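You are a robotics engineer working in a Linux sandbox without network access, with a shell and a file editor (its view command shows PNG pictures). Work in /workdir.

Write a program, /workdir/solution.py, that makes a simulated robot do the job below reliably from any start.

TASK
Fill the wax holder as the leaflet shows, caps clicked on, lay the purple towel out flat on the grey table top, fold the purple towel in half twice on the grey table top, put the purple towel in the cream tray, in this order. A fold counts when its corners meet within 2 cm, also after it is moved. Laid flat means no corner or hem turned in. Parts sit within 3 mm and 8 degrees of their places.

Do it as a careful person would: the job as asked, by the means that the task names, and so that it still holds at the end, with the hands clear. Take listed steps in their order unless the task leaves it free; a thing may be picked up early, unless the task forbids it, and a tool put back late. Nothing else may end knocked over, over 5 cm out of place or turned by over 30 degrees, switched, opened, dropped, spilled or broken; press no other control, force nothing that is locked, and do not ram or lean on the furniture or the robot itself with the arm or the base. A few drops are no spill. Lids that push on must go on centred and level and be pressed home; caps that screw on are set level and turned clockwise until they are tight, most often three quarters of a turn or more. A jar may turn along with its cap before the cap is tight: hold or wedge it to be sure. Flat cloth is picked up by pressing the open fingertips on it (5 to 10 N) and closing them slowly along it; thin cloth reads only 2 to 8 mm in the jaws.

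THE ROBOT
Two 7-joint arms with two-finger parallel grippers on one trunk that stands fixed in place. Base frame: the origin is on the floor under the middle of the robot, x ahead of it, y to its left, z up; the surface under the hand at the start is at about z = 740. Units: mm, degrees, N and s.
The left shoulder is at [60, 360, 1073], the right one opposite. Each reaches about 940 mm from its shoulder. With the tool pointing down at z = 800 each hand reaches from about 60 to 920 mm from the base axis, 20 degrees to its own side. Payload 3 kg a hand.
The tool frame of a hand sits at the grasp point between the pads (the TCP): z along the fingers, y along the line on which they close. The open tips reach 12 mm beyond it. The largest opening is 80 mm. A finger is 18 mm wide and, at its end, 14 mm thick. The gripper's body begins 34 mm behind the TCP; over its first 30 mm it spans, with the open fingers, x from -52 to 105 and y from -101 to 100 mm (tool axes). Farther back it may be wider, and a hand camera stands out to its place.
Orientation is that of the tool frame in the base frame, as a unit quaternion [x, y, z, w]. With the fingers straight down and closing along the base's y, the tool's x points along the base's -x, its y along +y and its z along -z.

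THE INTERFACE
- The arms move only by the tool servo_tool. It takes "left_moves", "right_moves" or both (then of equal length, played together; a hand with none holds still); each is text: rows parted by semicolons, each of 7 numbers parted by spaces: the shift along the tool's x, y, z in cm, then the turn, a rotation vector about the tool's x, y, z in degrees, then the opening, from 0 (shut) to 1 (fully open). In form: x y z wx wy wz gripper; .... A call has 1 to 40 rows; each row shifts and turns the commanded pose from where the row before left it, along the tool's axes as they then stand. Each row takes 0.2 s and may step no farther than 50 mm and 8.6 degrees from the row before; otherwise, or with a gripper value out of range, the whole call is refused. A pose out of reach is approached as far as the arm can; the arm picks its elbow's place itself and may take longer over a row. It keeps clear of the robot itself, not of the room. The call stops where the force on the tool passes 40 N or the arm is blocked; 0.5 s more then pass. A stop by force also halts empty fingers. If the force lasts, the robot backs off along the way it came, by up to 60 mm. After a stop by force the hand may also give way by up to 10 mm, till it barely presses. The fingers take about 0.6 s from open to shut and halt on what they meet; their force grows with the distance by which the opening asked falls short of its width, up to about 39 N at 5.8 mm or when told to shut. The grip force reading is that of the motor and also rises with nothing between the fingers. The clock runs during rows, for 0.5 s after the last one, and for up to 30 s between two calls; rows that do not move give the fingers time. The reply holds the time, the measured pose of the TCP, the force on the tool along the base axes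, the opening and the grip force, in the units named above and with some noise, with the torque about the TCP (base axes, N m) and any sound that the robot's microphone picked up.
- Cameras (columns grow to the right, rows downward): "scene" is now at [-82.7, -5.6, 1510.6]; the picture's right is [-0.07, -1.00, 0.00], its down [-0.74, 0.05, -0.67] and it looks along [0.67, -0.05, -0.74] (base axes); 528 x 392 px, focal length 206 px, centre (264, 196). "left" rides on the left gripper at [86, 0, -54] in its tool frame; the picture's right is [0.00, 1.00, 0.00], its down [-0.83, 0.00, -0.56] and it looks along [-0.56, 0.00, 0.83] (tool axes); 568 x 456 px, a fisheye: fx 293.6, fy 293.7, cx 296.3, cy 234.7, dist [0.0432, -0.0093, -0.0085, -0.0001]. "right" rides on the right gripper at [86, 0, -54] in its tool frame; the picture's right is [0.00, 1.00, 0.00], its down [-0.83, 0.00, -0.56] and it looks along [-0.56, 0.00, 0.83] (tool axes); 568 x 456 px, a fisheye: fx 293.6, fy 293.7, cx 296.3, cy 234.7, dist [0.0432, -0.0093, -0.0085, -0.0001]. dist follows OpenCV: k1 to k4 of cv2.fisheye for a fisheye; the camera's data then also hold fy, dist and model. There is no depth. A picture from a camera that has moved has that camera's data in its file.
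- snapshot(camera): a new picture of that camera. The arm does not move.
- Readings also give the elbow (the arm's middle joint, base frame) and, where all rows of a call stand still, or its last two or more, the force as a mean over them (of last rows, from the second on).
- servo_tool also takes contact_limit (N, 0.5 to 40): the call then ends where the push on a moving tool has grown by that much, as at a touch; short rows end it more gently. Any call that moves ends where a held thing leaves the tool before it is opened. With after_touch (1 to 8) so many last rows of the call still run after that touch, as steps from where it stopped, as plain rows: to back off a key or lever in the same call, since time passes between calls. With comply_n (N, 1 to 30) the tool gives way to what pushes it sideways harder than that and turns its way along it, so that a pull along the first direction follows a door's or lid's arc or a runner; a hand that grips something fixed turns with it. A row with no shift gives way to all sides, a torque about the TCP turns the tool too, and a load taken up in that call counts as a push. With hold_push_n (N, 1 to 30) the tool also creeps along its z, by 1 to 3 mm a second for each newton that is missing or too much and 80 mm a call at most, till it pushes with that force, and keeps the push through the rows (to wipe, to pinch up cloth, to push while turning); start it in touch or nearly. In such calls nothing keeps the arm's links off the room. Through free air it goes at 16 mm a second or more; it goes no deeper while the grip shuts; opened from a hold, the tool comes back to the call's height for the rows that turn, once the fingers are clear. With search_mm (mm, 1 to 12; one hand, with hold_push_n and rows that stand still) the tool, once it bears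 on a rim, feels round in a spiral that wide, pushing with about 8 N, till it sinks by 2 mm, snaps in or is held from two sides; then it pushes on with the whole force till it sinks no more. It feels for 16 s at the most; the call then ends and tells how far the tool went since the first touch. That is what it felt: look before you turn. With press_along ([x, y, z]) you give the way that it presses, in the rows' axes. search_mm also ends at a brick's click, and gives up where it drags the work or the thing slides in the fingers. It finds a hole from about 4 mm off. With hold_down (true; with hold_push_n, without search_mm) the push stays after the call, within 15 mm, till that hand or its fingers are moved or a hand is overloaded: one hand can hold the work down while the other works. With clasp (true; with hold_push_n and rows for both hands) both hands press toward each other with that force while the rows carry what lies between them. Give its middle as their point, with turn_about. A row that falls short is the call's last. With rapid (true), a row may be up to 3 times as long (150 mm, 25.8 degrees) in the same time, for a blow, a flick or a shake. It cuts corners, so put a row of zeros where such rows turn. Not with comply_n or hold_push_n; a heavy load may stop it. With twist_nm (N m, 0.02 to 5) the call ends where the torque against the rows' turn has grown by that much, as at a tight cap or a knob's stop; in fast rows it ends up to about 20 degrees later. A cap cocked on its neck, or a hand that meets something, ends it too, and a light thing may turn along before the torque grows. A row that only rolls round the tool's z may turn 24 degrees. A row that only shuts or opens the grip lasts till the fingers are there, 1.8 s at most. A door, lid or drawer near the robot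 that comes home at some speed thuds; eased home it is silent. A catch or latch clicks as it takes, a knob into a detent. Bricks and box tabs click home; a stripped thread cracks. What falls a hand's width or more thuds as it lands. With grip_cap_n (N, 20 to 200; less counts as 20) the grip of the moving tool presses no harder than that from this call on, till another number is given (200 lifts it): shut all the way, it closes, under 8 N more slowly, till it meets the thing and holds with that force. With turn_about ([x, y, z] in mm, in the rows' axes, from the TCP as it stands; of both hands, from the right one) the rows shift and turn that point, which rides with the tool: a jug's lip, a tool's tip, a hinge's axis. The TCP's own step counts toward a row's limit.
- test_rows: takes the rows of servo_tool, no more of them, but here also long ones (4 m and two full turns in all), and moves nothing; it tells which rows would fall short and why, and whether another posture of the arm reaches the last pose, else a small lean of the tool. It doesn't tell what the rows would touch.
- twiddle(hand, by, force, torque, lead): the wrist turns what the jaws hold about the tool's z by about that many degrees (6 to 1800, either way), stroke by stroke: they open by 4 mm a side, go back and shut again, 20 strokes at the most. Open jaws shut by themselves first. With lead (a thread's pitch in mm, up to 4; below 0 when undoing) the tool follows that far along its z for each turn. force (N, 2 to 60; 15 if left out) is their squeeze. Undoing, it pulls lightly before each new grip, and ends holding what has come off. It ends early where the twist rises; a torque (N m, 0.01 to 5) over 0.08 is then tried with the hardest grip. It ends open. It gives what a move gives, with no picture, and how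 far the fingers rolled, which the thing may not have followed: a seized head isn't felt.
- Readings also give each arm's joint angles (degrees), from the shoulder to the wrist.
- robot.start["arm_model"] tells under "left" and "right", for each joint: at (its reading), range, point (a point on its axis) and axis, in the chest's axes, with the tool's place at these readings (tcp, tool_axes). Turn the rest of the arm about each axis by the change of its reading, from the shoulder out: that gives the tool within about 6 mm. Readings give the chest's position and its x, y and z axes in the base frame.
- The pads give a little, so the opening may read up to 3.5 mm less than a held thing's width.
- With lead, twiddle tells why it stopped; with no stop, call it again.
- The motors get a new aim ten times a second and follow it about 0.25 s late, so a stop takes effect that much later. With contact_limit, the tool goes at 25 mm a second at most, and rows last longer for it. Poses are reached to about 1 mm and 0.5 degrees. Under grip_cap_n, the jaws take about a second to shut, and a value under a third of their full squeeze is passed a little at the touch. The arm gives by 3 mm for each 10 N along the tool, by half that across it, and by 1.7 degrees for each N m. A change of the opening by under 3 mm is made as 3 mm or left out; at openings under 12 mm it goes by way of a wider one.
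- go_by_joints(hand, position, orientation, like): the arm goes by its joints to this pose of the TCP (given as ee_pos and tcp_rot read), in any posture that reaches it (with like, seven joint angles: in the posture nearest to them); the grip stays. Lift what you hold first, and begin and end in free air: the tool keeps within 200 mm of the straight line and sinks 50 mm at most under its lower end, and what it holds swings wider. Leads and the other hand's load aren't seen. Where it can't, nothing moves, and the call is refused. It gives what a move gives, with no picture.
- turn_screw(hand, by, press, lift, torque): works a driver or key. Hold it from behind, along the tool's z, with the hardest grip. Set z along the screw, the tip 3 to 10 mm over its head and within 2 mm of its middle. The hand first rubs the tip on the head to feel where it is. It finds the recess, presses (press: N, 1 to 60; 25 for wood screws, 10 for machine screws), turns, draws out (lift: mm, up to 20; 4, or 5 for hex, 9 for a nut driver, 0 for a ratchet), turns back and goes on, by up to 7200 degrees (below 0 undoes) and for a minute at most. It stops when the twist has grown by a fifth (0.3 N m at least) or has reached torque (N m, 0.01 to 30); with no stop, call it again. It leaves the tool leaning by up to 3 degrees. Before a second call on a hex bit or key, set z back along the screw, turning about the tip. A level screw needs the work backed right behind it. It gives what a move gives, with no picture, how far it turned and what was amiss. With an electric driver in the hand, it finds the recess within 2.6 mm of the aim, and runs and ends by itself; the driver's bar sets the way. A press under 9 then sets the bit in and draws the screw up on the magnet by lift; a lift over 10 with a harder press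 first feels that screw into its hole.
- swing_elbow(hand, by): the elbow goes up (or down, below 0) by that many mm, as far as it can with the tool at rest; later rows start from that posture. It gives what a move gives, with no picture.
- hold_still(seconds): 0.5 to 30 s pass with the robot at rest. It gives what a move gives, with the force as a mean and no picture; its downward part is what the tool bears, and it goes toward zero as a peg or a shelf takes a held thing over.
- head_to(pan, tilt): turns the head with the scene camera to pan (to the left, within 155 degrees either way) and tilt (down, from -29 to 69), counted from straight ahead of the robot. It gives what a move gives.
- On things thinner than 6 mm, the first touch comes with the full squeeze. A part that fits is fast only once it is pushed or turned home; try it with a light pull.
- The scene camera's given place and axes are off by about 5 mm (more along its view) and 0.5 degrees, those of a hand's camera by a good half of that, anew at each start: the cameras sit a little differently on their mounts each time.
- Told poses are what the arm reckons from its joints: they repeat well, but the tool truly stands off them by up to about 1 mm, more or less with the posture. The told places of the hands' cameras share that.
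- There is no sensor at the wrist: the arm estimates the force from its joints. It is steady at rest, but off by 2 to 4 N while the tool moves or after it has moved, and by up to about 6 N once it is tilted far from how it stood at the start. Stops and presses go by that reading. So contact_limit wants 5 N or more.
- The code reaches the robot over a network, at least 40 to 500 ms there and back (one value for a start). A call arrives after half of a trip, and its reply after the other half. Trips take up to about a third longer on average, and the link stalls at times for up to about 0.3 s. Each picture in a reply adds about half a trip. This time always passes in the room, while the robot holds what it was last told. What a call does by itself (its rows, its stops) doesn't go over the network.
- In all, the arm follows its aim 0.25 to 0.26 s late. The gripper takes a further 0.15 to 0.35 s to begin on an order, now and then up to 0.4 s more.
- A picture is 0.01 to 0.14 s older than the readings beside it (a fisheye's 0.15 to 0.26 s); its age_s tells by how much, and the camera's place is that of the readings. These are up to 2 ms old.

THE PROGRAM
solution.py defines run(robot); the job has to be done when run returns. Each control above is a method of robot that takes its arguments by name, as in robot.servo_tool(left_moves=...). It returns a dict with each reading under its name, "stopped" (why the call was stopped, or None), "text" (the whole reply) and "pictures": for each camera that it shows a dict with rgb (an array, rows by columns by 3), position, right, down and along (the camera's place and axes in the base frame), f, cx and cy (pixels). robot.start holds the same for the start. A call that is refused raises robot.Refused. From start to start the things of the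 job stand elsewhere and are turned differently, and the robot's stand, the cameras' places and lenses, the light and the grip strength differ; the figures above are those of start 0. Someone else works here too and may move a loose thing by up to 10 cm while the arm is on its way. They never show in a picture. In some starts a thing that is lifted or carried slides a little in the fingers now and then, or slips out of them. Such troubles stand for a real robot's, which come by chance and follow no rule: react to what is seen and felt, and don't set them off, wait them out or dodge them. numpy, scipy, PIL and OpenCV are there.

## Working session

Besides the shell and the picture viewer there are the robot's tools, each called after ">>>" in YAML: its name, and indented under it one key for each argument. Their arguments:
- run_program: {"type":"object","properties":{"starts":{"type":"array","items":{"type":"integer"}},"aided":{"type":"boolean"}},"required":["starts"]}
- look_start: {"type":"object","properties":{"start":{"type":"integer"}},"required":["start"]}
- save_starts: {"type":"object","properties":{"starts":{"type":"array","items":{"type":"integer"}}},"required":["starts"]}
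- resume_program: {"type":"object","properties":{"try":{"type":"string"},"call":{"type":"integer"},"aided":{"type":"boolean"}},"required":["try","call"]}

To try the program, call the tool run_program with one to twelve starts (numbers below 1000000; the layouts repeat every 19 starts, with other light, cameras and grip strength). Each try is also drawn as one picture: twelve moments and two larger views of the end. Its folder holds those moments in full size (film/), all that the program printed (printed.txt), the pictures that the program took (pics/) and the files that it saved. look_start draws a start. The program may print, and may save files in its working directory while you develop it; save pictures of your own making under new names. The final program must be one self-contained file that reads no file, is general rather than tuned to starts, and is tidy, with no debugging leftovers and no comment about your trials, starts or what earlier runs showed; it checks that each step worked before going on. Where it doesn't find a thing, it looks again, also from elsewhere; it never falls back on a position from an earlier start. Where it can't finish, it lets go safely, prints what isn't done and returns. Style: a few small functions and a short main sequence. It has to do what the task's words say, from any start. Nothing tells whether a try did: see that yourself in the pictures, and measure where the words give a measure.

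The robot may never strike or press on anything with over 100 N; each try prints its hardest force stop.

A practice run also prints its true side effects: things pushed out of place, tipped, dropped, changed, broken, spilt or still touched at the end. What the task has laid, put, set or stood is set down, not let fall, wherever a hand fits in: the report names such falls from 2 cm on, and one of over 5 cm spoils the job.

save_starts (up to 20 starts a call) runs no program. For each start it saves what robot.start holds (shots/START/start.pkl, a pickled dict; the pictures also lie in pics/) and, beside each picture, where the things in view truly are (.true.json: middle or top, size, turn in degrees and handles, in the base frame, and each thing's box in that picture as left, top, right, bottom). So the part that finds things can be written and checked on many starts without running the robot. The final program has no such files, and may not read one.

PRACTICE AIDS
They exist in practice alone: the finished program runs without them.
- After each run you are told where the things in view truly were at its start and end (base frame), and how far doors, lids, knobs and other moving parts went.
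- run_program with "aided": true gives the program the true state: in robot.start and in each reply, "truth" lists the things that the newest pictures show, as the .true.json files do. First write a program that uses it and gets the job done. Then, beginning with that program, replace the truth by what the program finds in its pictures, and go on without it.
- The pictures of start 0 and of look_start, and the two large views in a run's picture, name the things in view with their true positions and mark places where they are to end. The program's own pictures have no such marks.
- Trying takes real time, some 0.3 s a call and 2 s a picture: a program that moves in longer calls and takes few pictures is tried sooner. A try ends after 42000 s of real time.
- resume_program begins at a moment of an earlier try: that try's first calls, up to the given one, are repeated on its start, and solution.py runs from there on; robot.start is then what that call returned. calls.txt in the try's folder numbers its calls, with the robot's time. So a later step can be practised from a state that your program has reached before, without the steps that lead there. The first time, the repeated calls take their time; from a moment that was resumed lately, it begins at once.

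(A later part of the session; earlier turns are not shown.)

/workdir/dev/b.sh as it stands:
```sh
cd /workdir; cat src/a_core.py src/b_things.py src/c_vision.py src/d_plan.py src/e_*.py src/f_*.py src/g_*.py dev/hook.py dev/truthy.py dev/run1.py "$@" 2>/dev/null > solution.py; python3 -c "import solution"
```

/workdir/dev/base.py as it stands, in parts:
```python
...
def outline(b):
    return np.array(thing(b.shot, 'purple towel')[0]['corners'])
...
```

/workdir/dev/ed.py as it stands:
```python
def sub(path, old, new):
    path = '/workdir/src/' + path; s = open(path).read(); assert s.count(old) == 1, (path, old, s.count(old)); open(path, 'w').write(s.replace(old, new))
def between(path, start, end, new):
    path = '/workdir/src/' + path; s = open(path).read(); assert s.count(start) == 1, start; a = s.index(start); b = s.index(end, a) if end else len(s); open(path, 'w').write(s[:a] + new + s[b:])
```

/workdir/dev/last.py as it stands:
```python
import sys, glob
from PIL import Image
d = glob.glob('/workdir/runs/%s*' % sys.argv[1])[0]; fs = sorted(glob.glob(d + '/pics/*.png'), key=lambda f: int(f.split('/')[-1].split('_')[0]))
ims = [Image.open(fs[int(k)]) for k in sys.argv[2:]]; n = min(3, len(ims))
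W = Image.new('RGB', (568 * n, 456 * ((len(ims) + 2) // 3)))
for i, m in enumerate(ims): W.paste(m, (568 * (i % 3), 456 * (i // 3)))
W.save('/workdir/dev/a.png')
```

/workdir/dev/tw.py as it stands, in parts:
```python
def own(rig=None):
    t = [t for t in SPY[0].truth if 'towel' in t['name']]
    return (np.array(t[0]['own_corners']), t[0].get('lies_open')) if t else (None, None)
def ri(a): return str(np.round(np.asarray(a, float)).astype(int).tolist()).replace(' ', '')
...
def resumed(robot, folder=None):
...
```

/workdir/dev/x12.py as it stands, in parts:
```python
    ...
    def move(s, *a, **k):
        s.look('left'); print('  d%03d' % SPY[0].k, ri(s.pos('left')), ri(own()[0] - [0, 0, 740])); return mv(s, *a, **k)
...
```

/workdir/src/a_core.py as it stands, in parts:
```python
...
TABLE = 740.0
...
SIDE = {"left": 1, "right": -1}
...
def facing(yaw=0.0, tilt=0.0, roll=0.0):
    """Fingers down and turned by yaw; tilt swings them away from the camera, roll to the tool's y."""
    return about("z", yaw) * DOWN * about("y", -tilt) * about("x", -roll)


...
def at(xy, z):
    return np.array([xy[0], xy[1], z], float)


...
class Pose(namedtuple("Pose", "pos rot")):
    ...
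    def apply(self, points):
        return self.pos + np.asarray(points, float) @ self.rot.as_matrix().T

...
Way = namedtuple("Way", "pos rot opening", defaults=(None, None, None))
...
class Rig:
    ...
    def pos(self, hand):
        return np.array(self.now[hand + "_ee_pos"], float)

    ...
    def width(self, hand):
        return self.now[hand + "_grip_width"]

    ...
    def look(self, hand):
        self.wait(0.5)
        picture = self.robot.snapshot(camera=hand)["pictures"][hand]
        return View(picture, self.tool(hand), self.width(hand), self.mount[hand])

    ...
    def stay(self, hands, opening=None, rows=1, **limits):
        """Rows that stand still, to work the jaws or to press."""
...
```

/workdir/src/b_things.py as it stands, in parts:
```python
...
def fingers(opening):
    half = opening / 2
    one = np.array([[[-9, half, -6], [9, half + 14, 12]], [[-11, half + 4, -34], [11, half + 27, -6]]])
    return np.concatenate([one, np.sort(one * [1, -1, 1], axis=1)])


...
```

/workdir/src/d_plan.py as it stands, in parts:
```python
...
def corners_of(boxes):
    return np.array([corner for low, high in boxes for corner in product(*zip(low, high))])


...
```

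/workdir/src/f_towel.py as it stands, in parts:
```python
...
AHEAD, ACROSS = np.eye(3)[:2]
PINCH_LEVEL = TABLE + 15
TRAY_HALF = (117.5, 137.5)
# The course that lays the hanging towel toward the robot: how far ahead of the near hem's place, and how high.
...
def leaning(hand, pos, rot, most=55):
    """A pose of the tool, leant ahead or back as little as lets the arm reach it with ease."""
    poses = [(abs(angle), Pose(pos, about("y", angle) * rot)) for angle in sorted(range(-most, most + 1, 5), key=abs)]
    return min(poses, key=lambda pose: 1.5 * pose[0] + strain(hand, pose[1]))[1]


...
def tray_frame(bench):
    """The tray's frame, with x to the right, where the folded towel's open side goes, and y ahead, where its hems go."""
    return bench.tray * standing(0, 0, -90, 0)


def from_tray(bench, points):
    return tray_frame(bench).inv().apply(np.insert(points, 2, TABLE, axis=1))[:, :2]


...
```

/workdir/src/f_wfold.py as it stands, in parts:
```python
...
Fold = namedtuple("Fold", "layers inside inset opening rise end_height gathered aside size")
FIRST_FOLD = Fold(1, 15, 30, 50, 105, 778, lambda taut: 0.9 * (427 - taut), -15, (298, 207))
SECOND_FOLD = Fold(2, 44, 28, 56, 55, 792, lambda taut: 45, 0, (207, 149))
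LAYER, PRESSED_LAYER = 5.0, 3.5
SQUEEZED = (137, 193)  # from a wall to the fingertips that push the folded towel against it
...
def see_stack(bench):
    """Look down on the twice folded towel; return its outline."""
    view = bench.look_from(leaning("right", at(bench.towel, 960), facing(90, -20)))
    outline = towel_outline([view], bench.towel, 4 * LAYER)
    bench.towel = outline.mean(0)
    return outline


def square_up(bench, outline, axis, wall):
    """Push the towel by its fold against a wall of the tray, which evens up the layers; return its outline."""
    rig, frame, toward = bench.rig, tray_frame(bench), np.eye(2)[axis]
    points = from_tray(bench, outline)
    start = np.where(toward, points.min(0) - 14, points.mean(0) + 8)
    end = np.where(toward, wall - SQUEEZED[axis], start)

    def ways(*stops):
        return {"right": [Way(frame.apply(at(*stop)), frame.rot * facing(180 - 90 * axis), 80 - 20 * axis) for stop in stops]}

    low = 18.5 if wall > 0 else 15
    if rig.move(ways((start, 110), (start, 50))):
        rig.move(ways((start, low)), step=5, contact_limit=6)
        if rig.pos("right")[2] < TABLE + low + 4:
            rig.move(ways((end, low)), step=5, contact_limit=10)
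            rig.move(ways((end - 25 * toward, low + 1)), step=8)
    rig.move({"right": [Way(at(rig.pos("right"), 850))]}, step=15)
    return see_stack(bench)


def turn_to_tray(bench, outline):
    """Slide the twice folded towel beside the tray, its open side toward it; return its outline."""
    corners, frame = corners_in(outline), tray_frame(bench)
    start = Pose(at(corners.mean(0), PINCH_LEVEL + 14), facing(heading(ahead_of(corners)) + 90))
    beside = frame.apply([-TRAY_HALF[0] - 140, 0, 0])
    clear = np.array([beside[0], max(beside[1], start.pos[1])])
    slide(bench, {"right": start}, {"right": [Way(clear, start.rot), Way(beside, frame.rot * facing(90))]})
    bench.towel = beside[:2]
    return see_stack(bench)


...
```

>>> run_program:
  starts: [258,249,230,259]
  aided: true

```text
start 258: the program ran to its end; ended at 1248 s after 671 calls; force stops 0; side effects: none; picture: runs/097_start258/film.png
truly, at the start (base frame, mm): wooden holder middle [577.0, 380.0, 757.0], turned 74.0 degrees; yellow wax cartridge middle [858.0, 294.0, 800.0], turned -14.0 degrees; pink wax cartridge middle [631.0, 234.0, 800.0], turned 77.0 degrees; green oil bottle middle [624.0, 553.0, 788.0], turned 77.0 degrees; blue talc shaker middle [530.0, 542.0, 780.0], turned -76.0 degrees; cartridge cap middle [865.0, 204.0, 753.0], turned 161.0 degrees; cartridge cap middle [693.0, 381.0, 753.0], turned 106.0 degrees; talc cap middle [780.0, 394.0, 748.0], turned -166.0 degrees; purple towel middle [600.0, 13.0, 767.0], its own corners [[545.0, -63.0, 743.0], [637.0, 16.0, 742.0], [686.0, 141.0, 756.0], [466.0, 31.0, 745.0]], 27% lying open; grey table top top [810.0, 50.0, 740.0], turned -90.0 degrees; cream tray inside top [615.0, -285.0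, 744.0], turned -90.0 degrees
truly, at the end (base frame, mm): wooden holder middle [577.0, 380.0, 757.0], turned 74.0 degrees; yellow wax cartridge middle [538.0, 355.0, 806.0], turned -106.0 degrees; pink wax cartridge middle [557.0, 424.0, 806.0], turned 74.0 degrees; green oil bottle middle [592.0, 337.0, 794.0], turned 23.0 degrees; blue talc shaker middle [613.0, 407.0, 786.0], turned 131.0 degrees; cartridge cap middle [557.0, 424.0, 859.0], turned 74.0 degrees; cartridge cap middle [538.0, 355.0, 859.0], turned 74.0 degrees; talc cap middle [613.0, 407.0, 825.0], turned 161.0 degrees; purple towel middle [649.0, -327.0, 758.0], its own corners [[740.0, -397.0, 759.0], [742.0, -397.0, 753.0], [746.0, -385.0, 747.0], [747.0, -397.0, 764.0]], 23% lying open; grey table top top [810.0, 50.0, 740.0], turned -90.0 degrees; cream tray inside top [615.0, -285.0, 744.0], turned -90.0 degrees; cream tray middle [615.0, -285.0, 754.0], turned -90.0 degrees
looking again: the talc shaker is not where it was
== fill_holder ok call 268 t491
== lay_flat ok call 357 t654
F1 w[4.5, 4.5] | l L379 seen[3,0] end[-45,-44] moved[-1,1] err[4,-18] | r L381 seen[0,-1] end[-36,14] moved[7,2] err[-1,-18]
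== spin ok call 396 t728
 is_folded False [249,144,209,117] 0.240
F2 w[5.6, 7.3] pre far[15,3] near[17,2] | L263 seen[9,5] mid[10,-2] end[-36,-26] moved[-3,0] | ib,it,ot [[6,-2],[94,-178],[88,-152]] max 201
looking again: the fold's corners don't meet
== lay_flat ok call 548 t1004
F1 w[3.1, 4.2] | l L379 seen[2,-1] end[-44,-46] moved[0,-1] err[-2,-19] | r L395 seen[1,-3] end[-24,12] moved[-1,-2] err[-6,-17]
== spin ok call 587 t1079
F2 w[6.7, 13.7] pre far[15,-8] near[19,-4] | L249 seen[16,3] mid[16,-6] end[-30,-26] moved[0,1] | ib,it,ot [[15,-7],[14,-6],[9,-4]] max 17
 turn_t ib,it,ot [[16,-6],[16,-6],[9,-3]] max 17 z5,11,28 [-342,-105][-178,107]
 square ib,it,ot [[10,-9],[10,-8],[9,-5]] max 13 z4,10,29 [-265,-117][-118,105]
 put_in ib,it,ot [[14,-4],[13,-6],[10,5]] max 15 z6,12,20 [-61,-106][97,117]
 square ib,it,ot [[15,-3],[15,-5],[11,0]] max 16 z6,12,20 [-65,-65][90,147]
 square ib,it,ot [[12,-4],[12,-6],[12,1]] max 13 z6,12,17 [-34,-73][112,143]
done
END own [[740,-397,759],[742,-397,753],[746,-385,747],[747,-397,764]] gaps [2,13,13,7,5,12]

start 249: the program ran to its end; ended at 911 s after 474 calls; force stops 0; side effects: none; picture: runs/097_start249/film.png
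truly, at the start (base frame, mm): wooden holder middle [316.0, 311.0, 757.0], turned -102.0 degrees; yellow wax cartridge middle [580.0, 12.0, 800.0], turned -19.0 degrees; pink wax cartridge middle [520.0, 346.0, 800.0], turned 45.0 degrees; green oil bottle middle [302.0, 458.0, 788.0], turned 22.0 degrees; blue talc shaker middle [502.0, 137.0, 780.0], turned 127.0 degrees; cartridge cap middle [447.0, 420.0, 753.0], turned -33.0 degrees; cartridge cap middle [296.0, 116.0, 753.0], turned -75.0 degrees; talc cap middle [617.0, 130.0, 748.0], turned -87.0 degrees; purple towel middle [391.0, -99.0, 769.0], its own corners [[330.0, -164.0, 743.0], [423.0, -90.0, 743.0], [477.0, 33.0, 752.0], [260.0, -73.0, 750.0]], 26% lying open; grey table top top [560.0, -50.0, 740.0], turned -90.0 degrees; cream tray inside top [365.0, -385.0, 744.0], turned -90.0 degrees; waxing leaflet middle [789.0, 75.0, 873.0], turned -94.0 degrees; cream tray middle [365.0, -385.0, 754.0], turned -90.0 degrees
truly, at the end (base frame, mm): wooden holder middle [316.0, 311.0, 757.0], turned -102.0 degrees; yellow wax cartridge middle [356.0, 340.0, 806.0], turned -102.0 degrees; pink wax cartridge middle [340.0, 268.0, 806.0], turned 79.0 degrees; green oil bottle middle [298.0, 351.0, 794.0], turned -41.0 degrees; blue talc shaker middle [284.0, 282.0, 786.0], turned 21.0 degrees; cartridge cap middle [356.0, 340.0, 859.0], turned 78.0 degrees; cartridge cap middle [340.0, 268.0, 859.0], turned -101.0 degrees; talc cap middle [284.0, 282.0, 825.0], turned -94.0 degrees; purple towel middle [358.0, -425.0, 757.0], its own corners [[455.0, -483.0, 747.0], [463.0, -496.0, 766.0], [451.0, -497.0, 755.0], [451.0, -497.0, 748.0]], 26% lying open; grey table top top [560.0, -50.0, 740.0], turned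 -90.0 degrees; cream tray inside top [365.0, -385.0, 744.0], turned -90.0 degrees; cream tray middle [365.0, -385.0, 754.0], turned -90.0 degrees
== fill_holder ok call 253 t459
== lay_flat ok call 349 t650
F1 w[4.5, 4.5] | l L375 seen[2,-2] end[-47,-47] moved[-1,1] err[-2,-20] | r L374 seen[2,0] end[-38,15] moved[2,1] err[-5,-16]
== spin ok call 390 t733
F2 w[7.2, 6.9] pre far[15,-5] near[18,-4] | L246 seen[14,4] mid[16,-4] end[-31,-24] moved[0,0] | ib,it,ot [[16,0],[13,0],[8,4]] max 16
 turn_t ib,it,ot [[16,0],[13,0],[9,1]] max 16 z3,10,29 [-339,-105][-178,108]
 square ib,it,ot [[16,-2],[13,-2],[9,0]] max 16 z3,10,29 [-275,-116][-128,110]
 put_in ib,it,ot [[16,-3],[14,-3],[13,10]] max 16 z1,8,19 [-63,-113][93,105]
 square ib,it,ot [[16,-3],[14,-2],[13,10]] max 16 z1,8,19 [-65,-115][94,106]
 square ib,it,ot [[14,-4],[14,-4],[13,8]] max 15 z1,8,19 [-36,-119][114,103]
done
END own [[455,-483,747],[463,-496,766],[451,-497,755],[451,-497,748]] gaps [15,15,12,15,12,0]

start 230: the program ran to its end; ended at 1931 s after 949 calls; force stops 0; side effects: none; picture: runs/097_start230/film.png
truly, at the start (base frame, mm): wooden holder middle [316.0, 310.0, 757.0], turned -102.0 degrees; yellow wax cartridge middle [580.0, 12.0, 800.0], turned -19.0 degrees; pink wax cartridge middle [520.0, 346.0, 800.0], turned 45.0 degrees; green oil bottle middle [302.0, 458.0, 788.0], turned 22.0 degrees; blue talc shaker middle [502.0, 137.0, 780.0], turned 127.0 degrees; cartridge cap middle [447.0, 420.0, 753.0], turned -33.0 degrees; cartridge cap middle [296.0, 116.0, 753.0], turned -75.0 degrees; talc cap middle [617.0, 130.0, 748.0], turned -87.0 degrees; purple towel middle [391.0, -99.0, 769.0], its own corners [[330.0, -164.0, 743.0], [423.0, -90.0, 743.0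], [477.0, 33.0, 752.0], [260.0, -73.0, 750.0]], 26% lying open; grey table top top [560.0, -50.0, 740.0], turned -90.0 degrees; cream tray inside top [365.0, -385.0, 744.0], turned -90.0 degrees; waxing leaflet middle [789.0, 75.0, 873.0], turned -94.0 degrees; cream tray middle [365.0, -385.0, 754.0], turned -90.0 degrees
truly, at the end (base frame, mm): wooden holder middle [316.0, 311.0, 757.0], turned -102.0 degrees; yellow wax cartridge middle [355.0, 340.0, 806.0], turned -102.0 degrees; pink wax cartridge middle [341.0, 267.0, 806.0], turned 78.0 degrees; green oil bottle middle [299.0, 351.0, 794.0], turned 51.0 degrees; blue talc shaker middle [283.0, 282.0, 786.0], turned 21.0 degrees; cartridge cap middle [355.0, 340.0, 859.0], turned 77.0 degrees; cartridge cap middle [341.0, 267.0, 859.0], turned -102.0 degrees; talc cap middle [283.0, 282.0, 825.0], turned -153.0 degrees; purple towel middle [368.0, -427.0, 757.0], its own corners [[463.0, -497.0, 758.0], [466.0, -497.0, 752.0], [452.0, -497.0, 747.0], [469.0, -483.0, 768.0]], 25% lying open; grey table top top [560.0, -50.0, 740.0], turned -90.0 degrees; cream tray inside top [365.0, -385.0, 744.0], turned -90.0 degrees; cream tray middle [365.0, -385.0, 754.0], turned -90.0 degrees
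looking again: the talc cap is not where it was
== fill_holder ok call 287 t528
== lay_flat ok call 383 t732
F1 w[4.8, 4.7] | l L377 seen[2,2] end[-47,-44] moved[-2,1] err[-3,-18] | r L374 seen[3,1] end[-37,15] moved[1,0] err[-5,-15]
looking again: the folded towel did not turn
looking again: the towel's corner can't be taken
looking again: the towel's corner can't be taken
== lay_flat ok call 820 t1635
F1 w[4.7, 4.8] | l L378 seen[1,0] end[-45,-47] moved[0,0] err[1,-18] | r L374 seen[6,0] end[-33,14] moved[0,0] err[11,-11]
== spin ok call 865 t1748
F2 w[5.8, 15.4] pre far[9,9] near[18,0] | L259 seen[9,7] mid[6,8] end[-36,-21] moved[0,1] | ib,it,ot [[7,7],[7,5],[-11,2]] max 19
 turn_t ib,it,ot [[8,6],[9,2],[-8,-1]] max 17 z9,14,24 [-342,-104][-181,105]
 square ib,it,ot [[2,5],[2,2],[-10,1]] max 13 z8,13,34 [-260,-115][-119,102]
 put_in ib,it,ot [[-1,15],[1,12],[-17,16]] max 23 z5,11,17 [-54,-103][100,108]
 square ib,it,ot [[0,15],[2,12],[-16,16]] max 23 z6,11,18 [-55,-108][101,107]
 square ib,it,ot [[0,14],[0,11],[-14,17]] max 22 z5,11,21 [-33,-106][115,108]
done
END own [[463,-497,758],[466,-497,752],[452,-497,747],[469,-483,768]] gaps [3,11,14,15,14,22]

start 259: the program ran to its end; ended at 1174 s after 638 calls; force stops 0; side effects: none; picture: runs/097_start259/film.png
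truly, at the start (base frame, mm): wooden holder middle [448.0, 165.0, 757.0], turned -1.0 degrees; yellow wax cartridge middle [567.0, 313.0, 800.0], turned -175.0 degrees; pink wax cartridge middle [760.0, 365.0, 800.0], turned -33.0 degrees; green oil bottle middle [639.0, 441.0, 788.0], turned -133.0 degrees; blue talc shaker middle [692.0, 276.0, 780.0], turned -173.0 degrees; cartridge cap middle [809.0, 297.0, 753.0], turned 166.0 degrees; cartridge cap middle [625.0, 125.0, 753.0], turned -76.0 degrees; talc cap middle [446.0, 298.0, 748.0], turned 98.0 degrees; purple towel middle [500.0, -66.0, 769.0], its own corners [[436.0, -130.0, 743.0], [536.0, -70.0, 744.0], [603.0, 44.0, 754.0], [366.0, -45.0, 743.0]], 27% lying open; grey table top top [660.0, -50.0, 740.0], turned -90.0 degrees; cream tray inside top [465.0, -385.0, 744.0], turned -90.0 degrees; waxing leaflet middle [808.0, 13.0, 873.0], turned -91.0 degrees
truly, at the end (base frame, mm): wooden holder middle [448.0, 165.0, 757.0], turned -1.0 degrees; yellow wax cartridge middle [412.0, 196.0, 806.0], turned 180.0 degrees; pink wax cartridge middle [485.0, 196.0, 806.0], turned 179.0 degrees; green oil bottle middle [413.0, 139.0, 794.0], turned -178.0 degrees; blue talc shaker middle [485.0, 138.0, 786.0], turned -81.0 degrees; cartridge cap middle [412.0, 196.0, 859.0], turned -180.0 degrees; cartridge cap middle [485.0, 196.0, 859.0], turned -1.0 degrees; talc cap middle [485.0, 138.0, 825.0], turned 127.0 degrees; purple towel middle [492.0, -427.0, 757.0], its own corners [[594.0, -496.0, 763.0], [595.0, -481.0, 747.0], [590.0, -497.0, 748.0], [588.0, -497.0, 756.0]], 25% lying open; grey table top top [660.0, -50.0, 740.0], turned -90.0 degrees; cream tray inside top [463.0, -385.0, 744.0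], turned -90.0 degrees; cream tray middle [463.0, -385.0, 754.0], turned -90.0 degrees
== fill_holder ok call 264 t445
== lay_flat ok call 510 t924
F1 w[4.6, 4.3] | l L380 seen[1,1] end[-44,-46] moved[4,-1] err[0,-15] | r L372 seen[5,-5] end[-36,11] moved[6,1] err[-4,-15]
== spin ok call 552 t1006
F2 w[6.4, 7.1] pre far[14,-4] near[12,-3] | L249 seen[16,1] mid[12,-6] end[-29,-28] moved[2,0] | ib,it,ot [[11,-4],[12,-2],[3,2]] max 12
 turn_t ib,it,ot [[12,-5],[13,-2],[5,1]] max 13 z2,8,15 [-343,-102][-176,109]
 square ib,it,ot [[11,-6],[11,-3],[5,1]] max 13 z2,7,15 [-267,-111][-120,106]
 put_in ib,it,ot [[17,-6],[16,-6],[14,2]] max 18 z1,10,15 [-63,-117][107,107]
 square ib,it,ot [[16,-2],[16,-3],[13,0]] max 16 z0,9,14 [-57,-79][106,137]
 square ib,it,ot [[16,-5],[16,-7],[15,-1]] max 17 z1,9,16 [-33,-84][113,135]
done
END own [[594,-496,763],[595,-481,747],[590,-497,748],[588,-497,756]] gaps [15,4,17,6,17,2]
```

```bash
cd /workdir && cat > dev/lg.sh <<'E'
# usage: lg.sh run from to
awk -v a=$2 -v b=$3 '/^[0-9]+ /{n=$1} n>=a && n<=b' /workdir/runs/$1/log.txt | grep -v "snapshot\|hold_still\|^  hem\|# look" | sed 's/ j\[[^]]*\]//g; s/servo_tool //; s/: the force on the tool changed.*//; s/\.[0-9]//g' | cut -c1-${W:-170}
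E
sh dev/lg.sh 097_start258 412 430; echo; sh dev/lg.sh 097_start249 434 444; echo; grep -n "did not turn" runs/097_start230/log.txt; sh dev/lg.sh 097_start230 408 432
```

```text
   #   hem [[702,124],[689,-87]] own [[738,117,743],[613,113,817],[620,117,833],[748,114,760]]
413 {} | l n6 [700,93,792] F[-2,-6,-1] w5/23 | r n6 [690,-57,792] F[-0,5,-0] w7/20 t751 []
414 {'hold_push_n': 6} | l n5 [700,93,780] F[0,-6,3] w5/23 | r n5 [691,-57,780] F[1,6,1] w7/20 t753 []
415 {} | l n14 [732,96,868] F[0,1,-1] w70/0 | r n14 [722,-59,868] F[-0,-1,-1] w70/0 t756 []
416 {} | l n6 [665,125,1000] F[-0,-1,-2] w80/0 | r n6 [665,-95,1000] F[-0,-0,0] w80/0 t758 []
   # OVER d089 seen [[611,77],[696,-157],[810,-70],[721,119]] sides [249,144,209,117] area 040 own [[735,117,743],[813,-40,757],[817,-67,745],[741,115,757]] open 08 gaps 
   #  is_folded False [249,144,209,117] 040
   # F2 w[5, 7] pre far[15,3] near[17,2] | L263 seen[9,5] mid[10,-2] end[-36,-26] moved[-3,0] | ib,it,ot [[6,-2],[94,-178],[88,-152]] max 201
421 {} | l n3 [718,85,1000] F[-1,-0,-0] w80/0 | r n3 [718,-134,1001] F[-0,0,0] w80/0 t763 []
   # OVER d091 seen [[606,72],[689,-175],[818,-63],[720,130]] sides [261,171,217,128] area 066 own [[735,117,743],[813,-40,757],[817,-67,745],[741,115,757]] open 08 gaps 
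   # lies_flat 0s False
   # draw_nearer 0s False
   # choose_corners 0s [('right', '26', '[815,-67]', '-33', 1), ('left', '16', '[740,114]', '46', -1)]
426 {} | l n20 [480,520,1059] F[0,0,-1] w80/0 t771 []
427 go_by_joints {'hand': 'left', 'position': [480, 520, 1059], 'like': [0, 0, 0, 130, 0, 55, 0], 'orientation': [0019999860001469983, 0999930000734992, -0029999790002204
428 test_rows {} tNone ['every row is in reach']
429 {} | r n10 [793,-46,840] F[0,0,-1] w52/0 t775 []

434 {'contact_limit': 6} | r n8 [375,-33,754] F[0,0,0] w79/0 t817 []
435 {'contact_limit': 10} | r n20 [374,-131,755] F[-0,-0,0] w79/0 t822 []
436 {} | r n4 [375,-105,755] F[-0,0,0] w79/0 t823 []
437 {} | r n7 [375,-106,850] F[-0,-0,0] w79/0 t825 []
438 {} | r n10 [366,-126,960] F[1,-0,1] w79/0 t828 []
   #  square ib,it,ot [[16,-2],[13,-2],[9,0]] max 16 z3,10,29 [-275,-116][-128,110]
441 {} | r n4 [428,-207,894] F[-1,1,0] w79/0 t831 []
444 {} | r n4 [428,-210,784] F[-1,-1,0] w79/0 t834 []

   # OVER d076 seen [[384,131],[381,-164],[582,-178],[585,128]] sides [295,202,306,201] area 099 own [[582,-164,743],[585,133,743],[582,115,760],[577,-179,762]] open 03 g
   #  is_folded True [295,202,306,201] 099
   # F1 w[4, 4] | l L377 seen[2,2] end[-47,-44] moved[-2,1] err[-3,-18] | r L374 seen[3,1] end[-37,15] moved[1,0] err[-5,-15]
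412 {} | l n18 [480,520,1060] F[0,0,-0] w80/0 t788 []
413 go_by_joints {'hand': 'left', 'position': [480, 520, 1060], 'like': [0, 0, 0, 130, 0, 55, 0], 'orientation': [002999986500091125, 0999955000303749, 0, 0]} t791 []
414 {} | r n17 [482,-21,781] F[-0,0,0] w80/0 t795 []
415 {'contact_limit': 6} | r n4 [483,-21,762] F[-1,0,1] w80/0 t797 []
416 {'hold_push_n': 4} | r n4 [483,-21,761] F[-1,0,2] w80/0 t798 []
417 {'hold_push_n': 4} | r n27 [436,-6,759] F[-1,1,4] w79/0 t805 []
   # REL d076 [('[436,-7,760]', 79)]
418 {} | r n9 [437,-7,842] F[-0,1,0] w80/0 t807 []
419 {} | r n25 [481,-519,1060] F[-1,0,-0] w80/0 t813 []
420 go_by_joints {'hand': 'right', 'position': [481, -519, 1060], 'like': [0, 0, 0, 130, 0, 55, 0], 'orientation': [0, 099999500000375, 000999999500000375, 0]} t815 []
421 {} | l n14 [437,101,999] F[1,-1,-0] w80/0 | r n14 [438,-119,1001] F[-0,0,0] w80/0 t819 []
   # OVER d078 seen [[287,92],[288,-109],[580,-103],[595,74]] sides [201,292,178,309] area 059 own [[582,71,743],[289,93,743],[305,90,758],[594,69,749]] open 08 gaps [294
426 {} | l n2 [440,99,999] F[2,-1,0] w80/0 | r n2 [440,-120,1000] F[-1,1,0] w80/0 t824 []
   # OVER d080 seen [[286,92],[284,-111],[580,-108],[598,71]] sides [203,296,181,312] area 079 own [[582,71,743],[289,93,743],[305,90,758],[594,69,749]] open 08 gaps [294
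   # lies_flat 0s False
   # draw_nearer 0s False
   # choose_corners 0s [('right', '16', '[574,-108]', '-51', -1), ('left', '12', '[289,-112]', '-133', 1)]
431 {} | l n18 [479,520,1061] F[1,-0,-1] w80/0 t832 []
432 go_by_joints {'hand': 'left', 'position': [479, 520, 1061], 'like': [0, 0, 0, 130, 0, 55, 0], 'orientation': [-0009999990000015002, 0999990000015001, 0, -000999999000
```

```bash
cd /workdir && cat > dev/pk.py <<'E'
import sys, glob
from PIL import Image
ims = []
for a in sys.argv[1:]:
    if '_' in a: d = '/workdir/runs/' + a; fs = glob.glob(d + '/pics/*.png'); continue
    ims.append(Image.open(min(fs, key=lambda f: abs(int(f.split('/')[-1].split('_')[0]) - int(a)))))
n = min(3, len(ims)); W = Image.new('RGB', (568 * n, 456 * ((len(ims) + 2) // 3)))
for i, m in enumerate(ims): W.paste(m, (568 * (i % 3), 456 * (i // 3)))
W.save('/workdir/dev/a.png')
E
python3 dev/pk.py 097_start258 410 418 420 097_start230 409 423 425
```

```text
(no output)
```

View /workdir/dev/a.png

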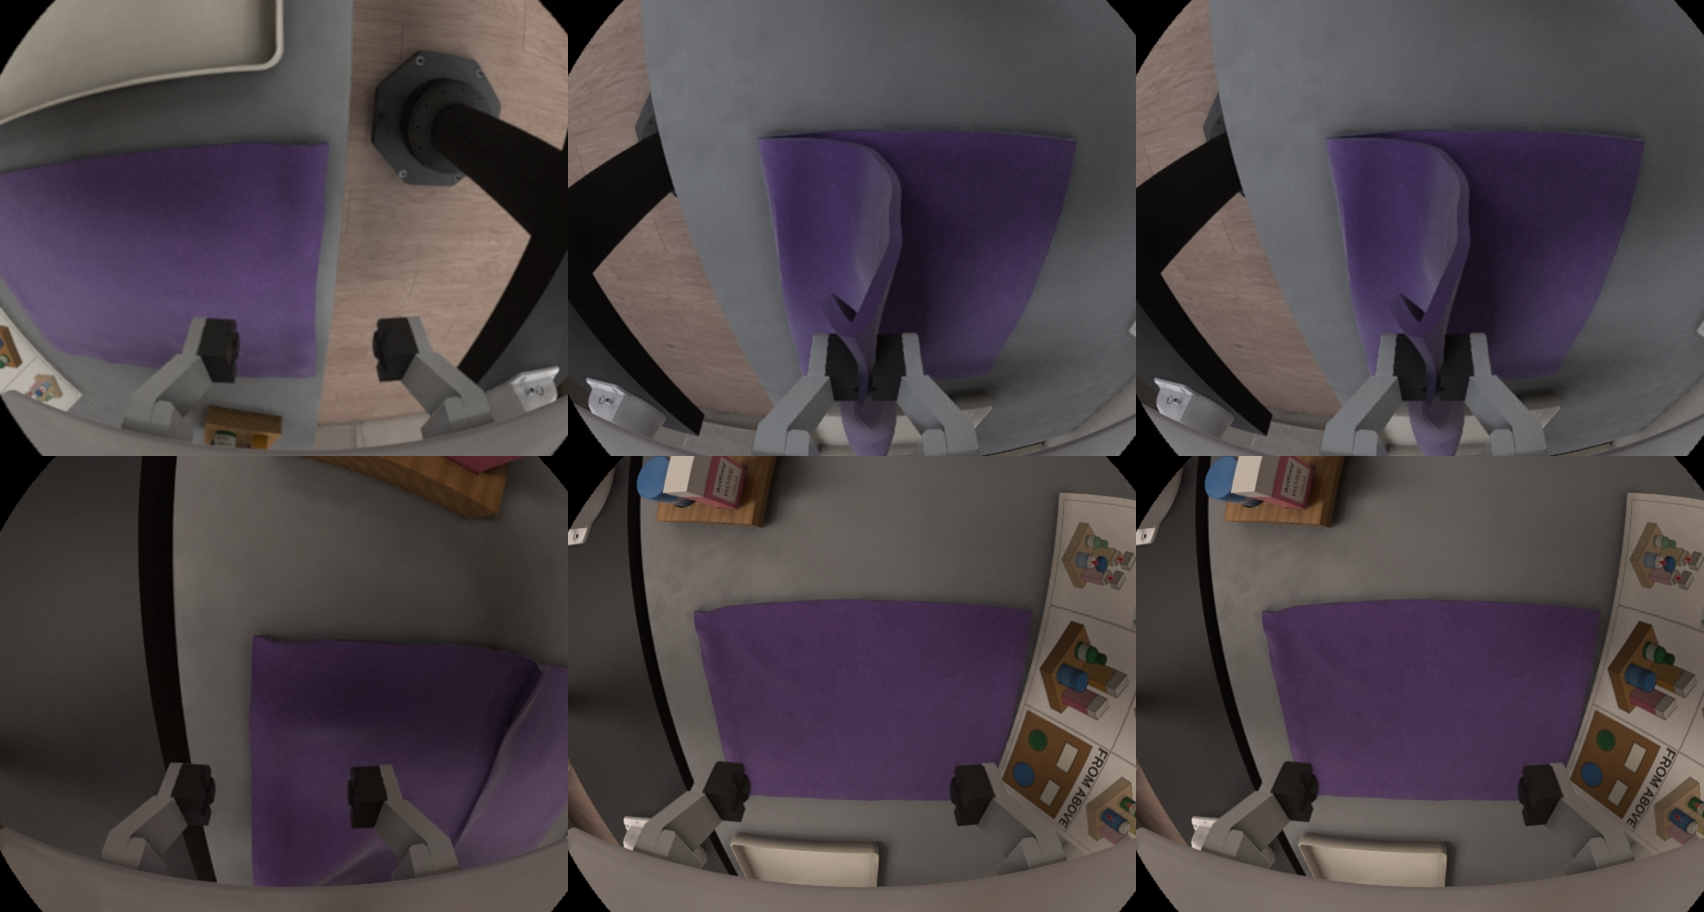

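```bash
cd /workdir && cat > dev/pk.py <<'E'
import sys, glob
from PIL import Image
ims = []
for a in sys.argv[1:]:
    if '_' in a: fs = [f for f in sorted(glob.glob('/workdir/runs/' + a + '/pics/*.png'), key=lambda f: int(f.split('/')[-1].split('_')[0])) if 'scene' not in f and '/000_' not in f]; continue
    ims.append(Image.open(fs[int(a) - 1]).resize((426, 342)))
n = min(3, len(ims)); W = Image.new('RGB', (426 * n, 342 * ((len(ims) + 2) // 3)))
for i, m in enumerate(ims): W.paste(m, (426 * (i % 3), 342 * (i // 3)))
W.save('/workdir/dev/a.png')
E
python3 dev/pk.py 097_start258 86 87 88 097_start230 75 77 78; python3 dev/att.py runs/097_start230 | cut -c1-200
```

```text
097 230 d060 0.23 short ['2', '3'] ['13', '10']  [215] l8.2 r4.5 -> 0.98  
097 230 d066 0.88 short ['3', '2'] ['11', '12']  [244] r4.5 l6.7 -> 1.00 FLAT 
097 230 d080 0.48 false ['x', 'x'] ['16', '12']  [190] r6.2 l5.4 -> 0.46  REACH
097 230 d086 0.46 false ['x', 'x'] ['11', '10']  [242] r6.4 l6.0 -> 0.49  
097 230 d092 0.49 false ['0', 'x'] ['21', '8'] notaken [0] r6.6 -> 0.41  
097 230 d096 0.41 false ['x', '2'] ['8', '8']  [190] l11.6 r5.0 -> 0.43  
097 230 d102 0.43 false ['03', '12'] ['9', '25']  [190] r13.4 l7.0 -> 0.29  REACH
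097 230 d108 0.29 false ['12', '0'] ['9', '19']  [234] l6.4 r5.0 -> 0.48  
097 230 d114 0.48 false ['x', '12'] ['13', '16'] notaken [0] l5.3 -> 0.41  
097 230 d117 0.41 false ['x', 'x'] ['25', '30']  [268] l7.0 r7.6 -> 0.67  
097 230 d121 0.67 short ['0', '1'] ['11', '12']  [229] l4.8 r10.4 -> 0.99 FLAT 
[(('false', '', False), 6), (('false', 'notaken', False), 2), (('short', '', False), 1), (('short', '', True), 2)]
```

View /workdir/dev/a.png

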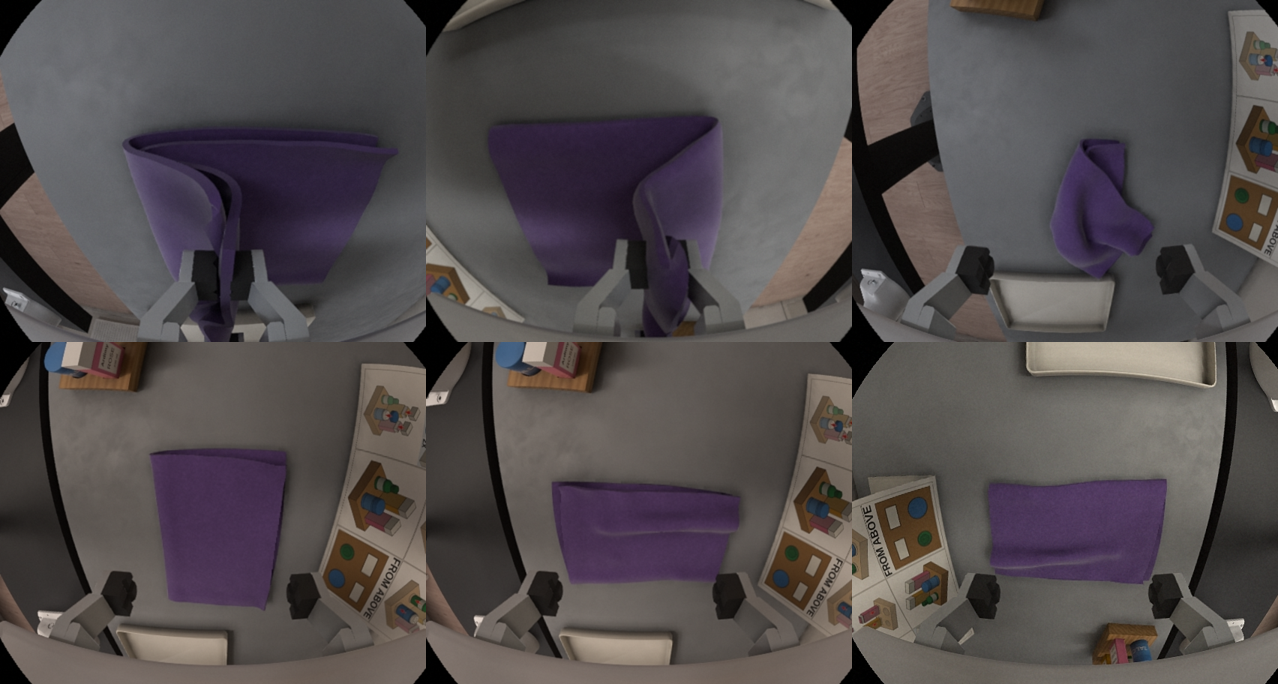

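```bash
cd /workdir && PYTHONPATH=dev python3 - <<'E'
from ed import *
sub('f_wfold.py', '(427 - taut), -15,', '(427 - taut), -12,')
sub('f_wfold.py', 'lambda taut: 45', 'lambda taut: 46')
between('f_wfold.py', 'def square_up', 'def turn_to_tray', '''def square_up(bench, outline, axis, wall):
    """Push the towel by its fold against a wall of the tray, which evens up the layers; return its outline."""
    rig, frame, toward, points = bench.rig, tray_frame(bench), np.eye(2)[axis], from_tray(bench, outline)
    start = np.where(toward, points.min(0) - 14, points.mean(0) + 8)
    end = np.where(toward, wall - SQUEEZED[axis], start)
    rot = leaning("right", frame.apply(at(start, 20)), frame.rot * facing(180 - 90 * axis), 30).rot
    low = 3 + TRAY_FLOOR * (wall > 0) - rot.apply(corners_of(fingers(0)))[:, 2].min()

    def ways(*stops):
        return {"right": [Way(frame.apply(at(*stop)), rot, 80 - 20 * axis) for stop in stops]}

    if rig.move(ways((start, 110), (start, 50))):
        rig.move(ways((start, low)), step=5, contact_limit=6)
        if rig.pos("right")[2] < TABLE + low + 4:
            rig.move(ways((end, low)), step=5, contact_limit=10)
            rig.move(ways((end - 25 * toward, low + 1)), step=8)
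    rig.move({"right": [Way(at(rig.pos("right"), 850))]}, step=15)
    return see_stack(bench)


''')
sub('f_towel.py', 'TRAY_HALF = (117.5, 137.5)', 'TRAY_HALF, TRAY_FLOOR = (117.5, 137.5), 4')
E
cat > dev/x21.py <<'E'
def run(robot):
    bench = resumed(robot, '097_start258'); rig = bench.rig; rig.opening = {h: 0 for h in SIDE}; onward = np.array([1., -0.05])
    rig.stay(SIDE, rows=5, hold_push_n=6); p = {h: rig.pos(h) for h in SIDE}; w = {h: rig.width(h) for h in SIDE}
    def go(*stops):
        rig.move({h: [Way(p[h] + at(((o - w[h]) / 2 + by) * onward, lift), opening=o) for o, by, lift in stops] for h in SIDE}, step=15); rig.look('right'); print(stops[-1], own()[0] is not None and ri(own()[0]))
    rig.look('right'); go((26, 0, 0), (37, 0, 0)); go((48, 0, 0), (59, 0, 0), (70, 0, 0), (70, 0, 0)); go((70, 0, 20)); go((70, 0, 45)); go((70, 0, 90))
E
sh dev/b.sh dev/tw.py dev/fl.py dev/x21.py
```

```text
(no output)
```

>>> resume_program:
  try: "097_start258"
  call: 413
  aided: true

```text
start 258: the program ran to its end; ended at 768 s after 18 calls; force stops 0; side effects: wx towel is still touched; picture: runs/098_start258/film.png
truly, at the start (base frame, mm): wooden holder middle [577.0, 380.0, 757.0], turned 74.0 degrees; yellow wax cartridge middle [858.0, 294.0, 800.0], turned -14.0 degrees; pink wax cartridge middle [631.0, 234.0, 800.0], turned 77.0 degrees; green oil bottle middle [624.0, 553.0, 788.0], turned 77.0 degrees; blue talc shaker middle [530.0, 542.0, 780.0], turned -76.0 degrees; cartridge cap middle [865.0, 204.0, 753.0], turned 161.0 degrees; cartridge cap middle [693.0, 381.0, 753.0], turned 106.0 degrees; talc cap middle [780.0, 394.0, 748.0], turned -166.0 degrees; purple towel middle [600.0, 13.0, 767.0], its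 own corners [[545.0, -63.0, 743.0], [637.0, 16.0, 742.0], [686.0, 141.0, 756.0], [466.0, 31.0, 745.0]], 27% lying open; grey table top top [810.0, 50.0, 740.0], turned -90.0 degrees; cream tray inside top [615.0, -285.0, 744.0], turned -90.0 degrees
truly, at the end (base frame, mm): wooden holder middle [577.0, 380.0, 757.0], turned 74.0 degrees; yellow wax cartridge middle [538.0, 355.0, 806.0], turned -106.0 degrees; pink wax cartridge middle [557.0, 424.0, 806.0], turned 74.0 degrees; green oil bottle middle [592.0, 337.0, 794.0], turned 23.0 degrees; blue talc shaker middle [613.0, 407.0, 786.0], turned 131.0 degrees; cartridge cap middle [557.0, 424.0, 859.0], turned 74.0 degrees; cartridge cap middle [538.0, 355.0, 859.0], turned 74.0 degrees; talc cap middle [613.0, 407.0, 825.0], turned 161.0 degrees; purple towel middle [681.0, 12.0, 773.0], its own corners [[737.0, 117.0, 743.0], [758.0, 83.0, 786.0], [775.0, 79.0, 791.0], [748.0, 116.0, 757.0]], 23% lying open; grey table top top [810.0, 50.0, 740.0], turned -90.0 degrees; cream tray inside top [615.0, -285.0, 744.0], turned -90.0 degrees; cream tray middle [615.0, -285.0, 754.0], turned -90.0 degrees; waxing leaflet middle [1032.0, 148.0, 873.0], turned -84.0 degrees
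(37, 0, 0) [[737,117,743],[715,115,788],[733,117,782],[748,117,754]]
(70, 0, 0) [[737,117,743],[722,116,782],[741,117,774],[748,117,754]]
(70, 0, 20) [[737,117,743],[722,116,781],[741,116,772],[748,117,753]]
(70, 0, 45) [[737,117,743],[728,109,783],[748,108,778],[748,117,754]]
(70, 0, 90) [[737,117,743],[758,83,786],[775,79,791],[748,116,757]]
```

```bash
cd /workdir; python3 dev/last.py 098 -6 -5 -4 -3 -2 -1
```

```text
(no output)
```

View /workdir/dev/a.png

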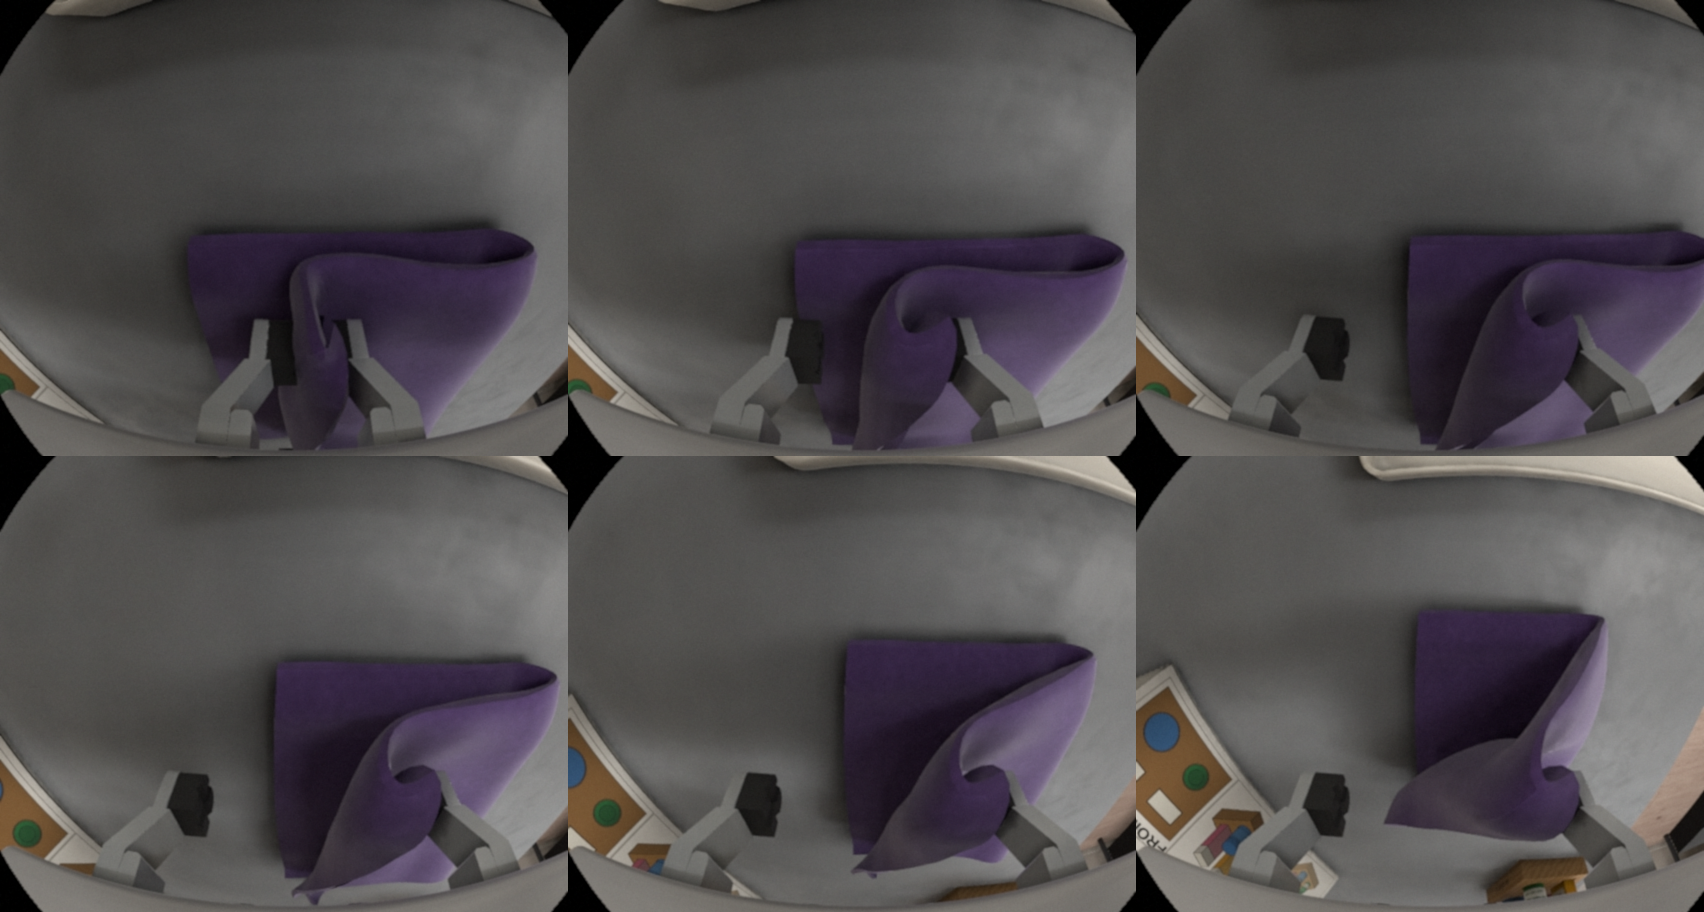

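```bash
cd /workdir && cat > dev/x21.py <<'E'
def run(robot):
    bench = resumed(robot, '097_start258'); rig = bench.rig; rig.opening = {h: 0 for h in SIDE}; onward = np.array([1., -0.05])
    rig.stay(SIDE, rows=5, hold_push_n=6); p = {h: rig.pos(h) for h in SIDE}; w = {h: rig.width(h) for h in SIDE}
    def go(hands, *stops):
        rig.move({h: [Way(p[h] + at((o - w[h]) / 2 * onward, lift) - by * ACROSS, opening=o) for o, by, lift in stops] for h in hands}, step=15); rig.look('right'); print(stops[-1], own()[0] is not None and ri(own()[0]), rig.now['left_contact_force'])
    go(SIDE, (26, 0, 0), (37, 0, 0), (48, 0, 0), (59, 0, 0), (70, 0, 0), (70, 0, 0)); R = ['right']
    go(R, (70, 0, 10), (70, 20, 10)); go(R, (70, 45, 10)); go(R, (70, 70, 10)); go(R, (70, 70, 90)); go(['left'], (70, 0, 90))
E
sh dev/b.sh dev/tw.py dev/fl.py dev/x21.py; sed -i 's/Image.open(fs\[int(k)\]) for/Image.open(fs[int(k)]).resize((426, 342)) for/; s/568/426/g; s/456/342/g' dev/last.py
```

```text
(no output)
```

>>> resume_program:
  try: "097_start258"
  call: 413
  aided: true

```text
start 258: the program ran to its end; ended at 771 s after 19 calls; force stops 0; side effects: wx towel is still touched; picture: runs/099_start258/film.png
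truly, at the start (base frame, mm): wooden holder middle [577.0, 380.0, 757.0], turned 74.0 degrees; yellow wax cartridge middle [858.0, 294.0, 800.0], turned -14.0 degrees; pink wax cartridge middle [631.0, 234.0, 800.0], turned 77.0 degrees; green oil bottle middle [624.0, 553.0, 788.0], turned 77.0 degrees; blue talc shaker middle [530.0, 542.0, 780.0], turned -76.0 degrees; cartridge cap middle [865.0, 204.0, 753.0], turned 161.0 degrees; cartridge cap middle [693.0, 381.0, 753.0], turned 106.0 degrees; talc cap middle [780.0, 394.0, 748.0], turned -166.0 degrees; purple towel middle [600.0, 13.0, 767.0], its own corners [[545.0, -63.0, 743.0], [637.0, 16.0, 742.0], [686.0, 141.0, 756.0], [466.0, 31.0, 745.0]], 27% lying open; grey table top top [810.0, 50.0, 740.0], turned -90.0 degrees; cream tray inside top [615.0, -285.0, 744.0], turned -90.0 degrees
truly, at the end (base frame, mm): wooden holder middle [577.0, 380.0, 757.0], turned 74.0 degrees; yellow wax cartridge middle [538.0, 355.0, 806.0], turned -106.0 degrees; pink wax cartridge middle [557.0, 424.0, 806.0], turned 74.0 degrees; green oil bottle middle [592.0, 337.0, 794.0], turned 23.0 degrees; cartridge cap middle [557.0, 424.0, 859.0], turned 74.0 degrees; cartridge cap middle [538.0, 355.0, 859.0], turned 74.0 degrees; talc cap middle [613.0, 407.0, 825.0], turned 161.0 degrees; purple towel middle [694.0, -28.0, 775.0], its own corners [[728.0, 108.0, 743.0], [766.0, 16.0, 789.0], [778.0, 14.0, 801.0], [738.0, 108.0, 758.0]], 24% lying open; grey table top top [810.0, 50.0, 740.0], turned -90.0 degrees; cream tray inside top [615.0, -285.0, 744.0], turned -90.0 degrees; cream tray middle [615.0, -285.0, 754.0], turned -90.0 degrees; waxing leaflet middle [1032.0, 148.0, 873.0], turned -84.0 degrees
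(70, 0, 0) [[737,117,743],[715,115,788],[738,116,777],[748,117,754]] [-0.3, 1.4, -2.4]
(70, 20, 10) [[737,117,743],[725,97,789],[748,96,778],[748,116,756]] [-0.3, 1.5, -2.3]
(70, 45, 10) [[734,115,743],[745,67,789],[768,63,780],[745,114,758]] [-0.3, 1.5, -2.3]
(70, 70, 10) [[730,110,743],[756,36,794],[779,31,787],[741,109,758]] [-0.4, 1.3, -2.4]
(70, 70, 90) [[728,108,743],[765,16,788],[776,15,801],[738,108,758]] [-0.3, 1.4, -2.4]
(70, 0, 90) [[728,108,743],[766,16,789],[778,14,801],[738,108,758]] [0.1, -0.6, -0.9]
```

```bash
cd /workdir; python3 dev/last.py 099 -6 -5 -4 -3 -2 -1
```

```text
(no output)
```

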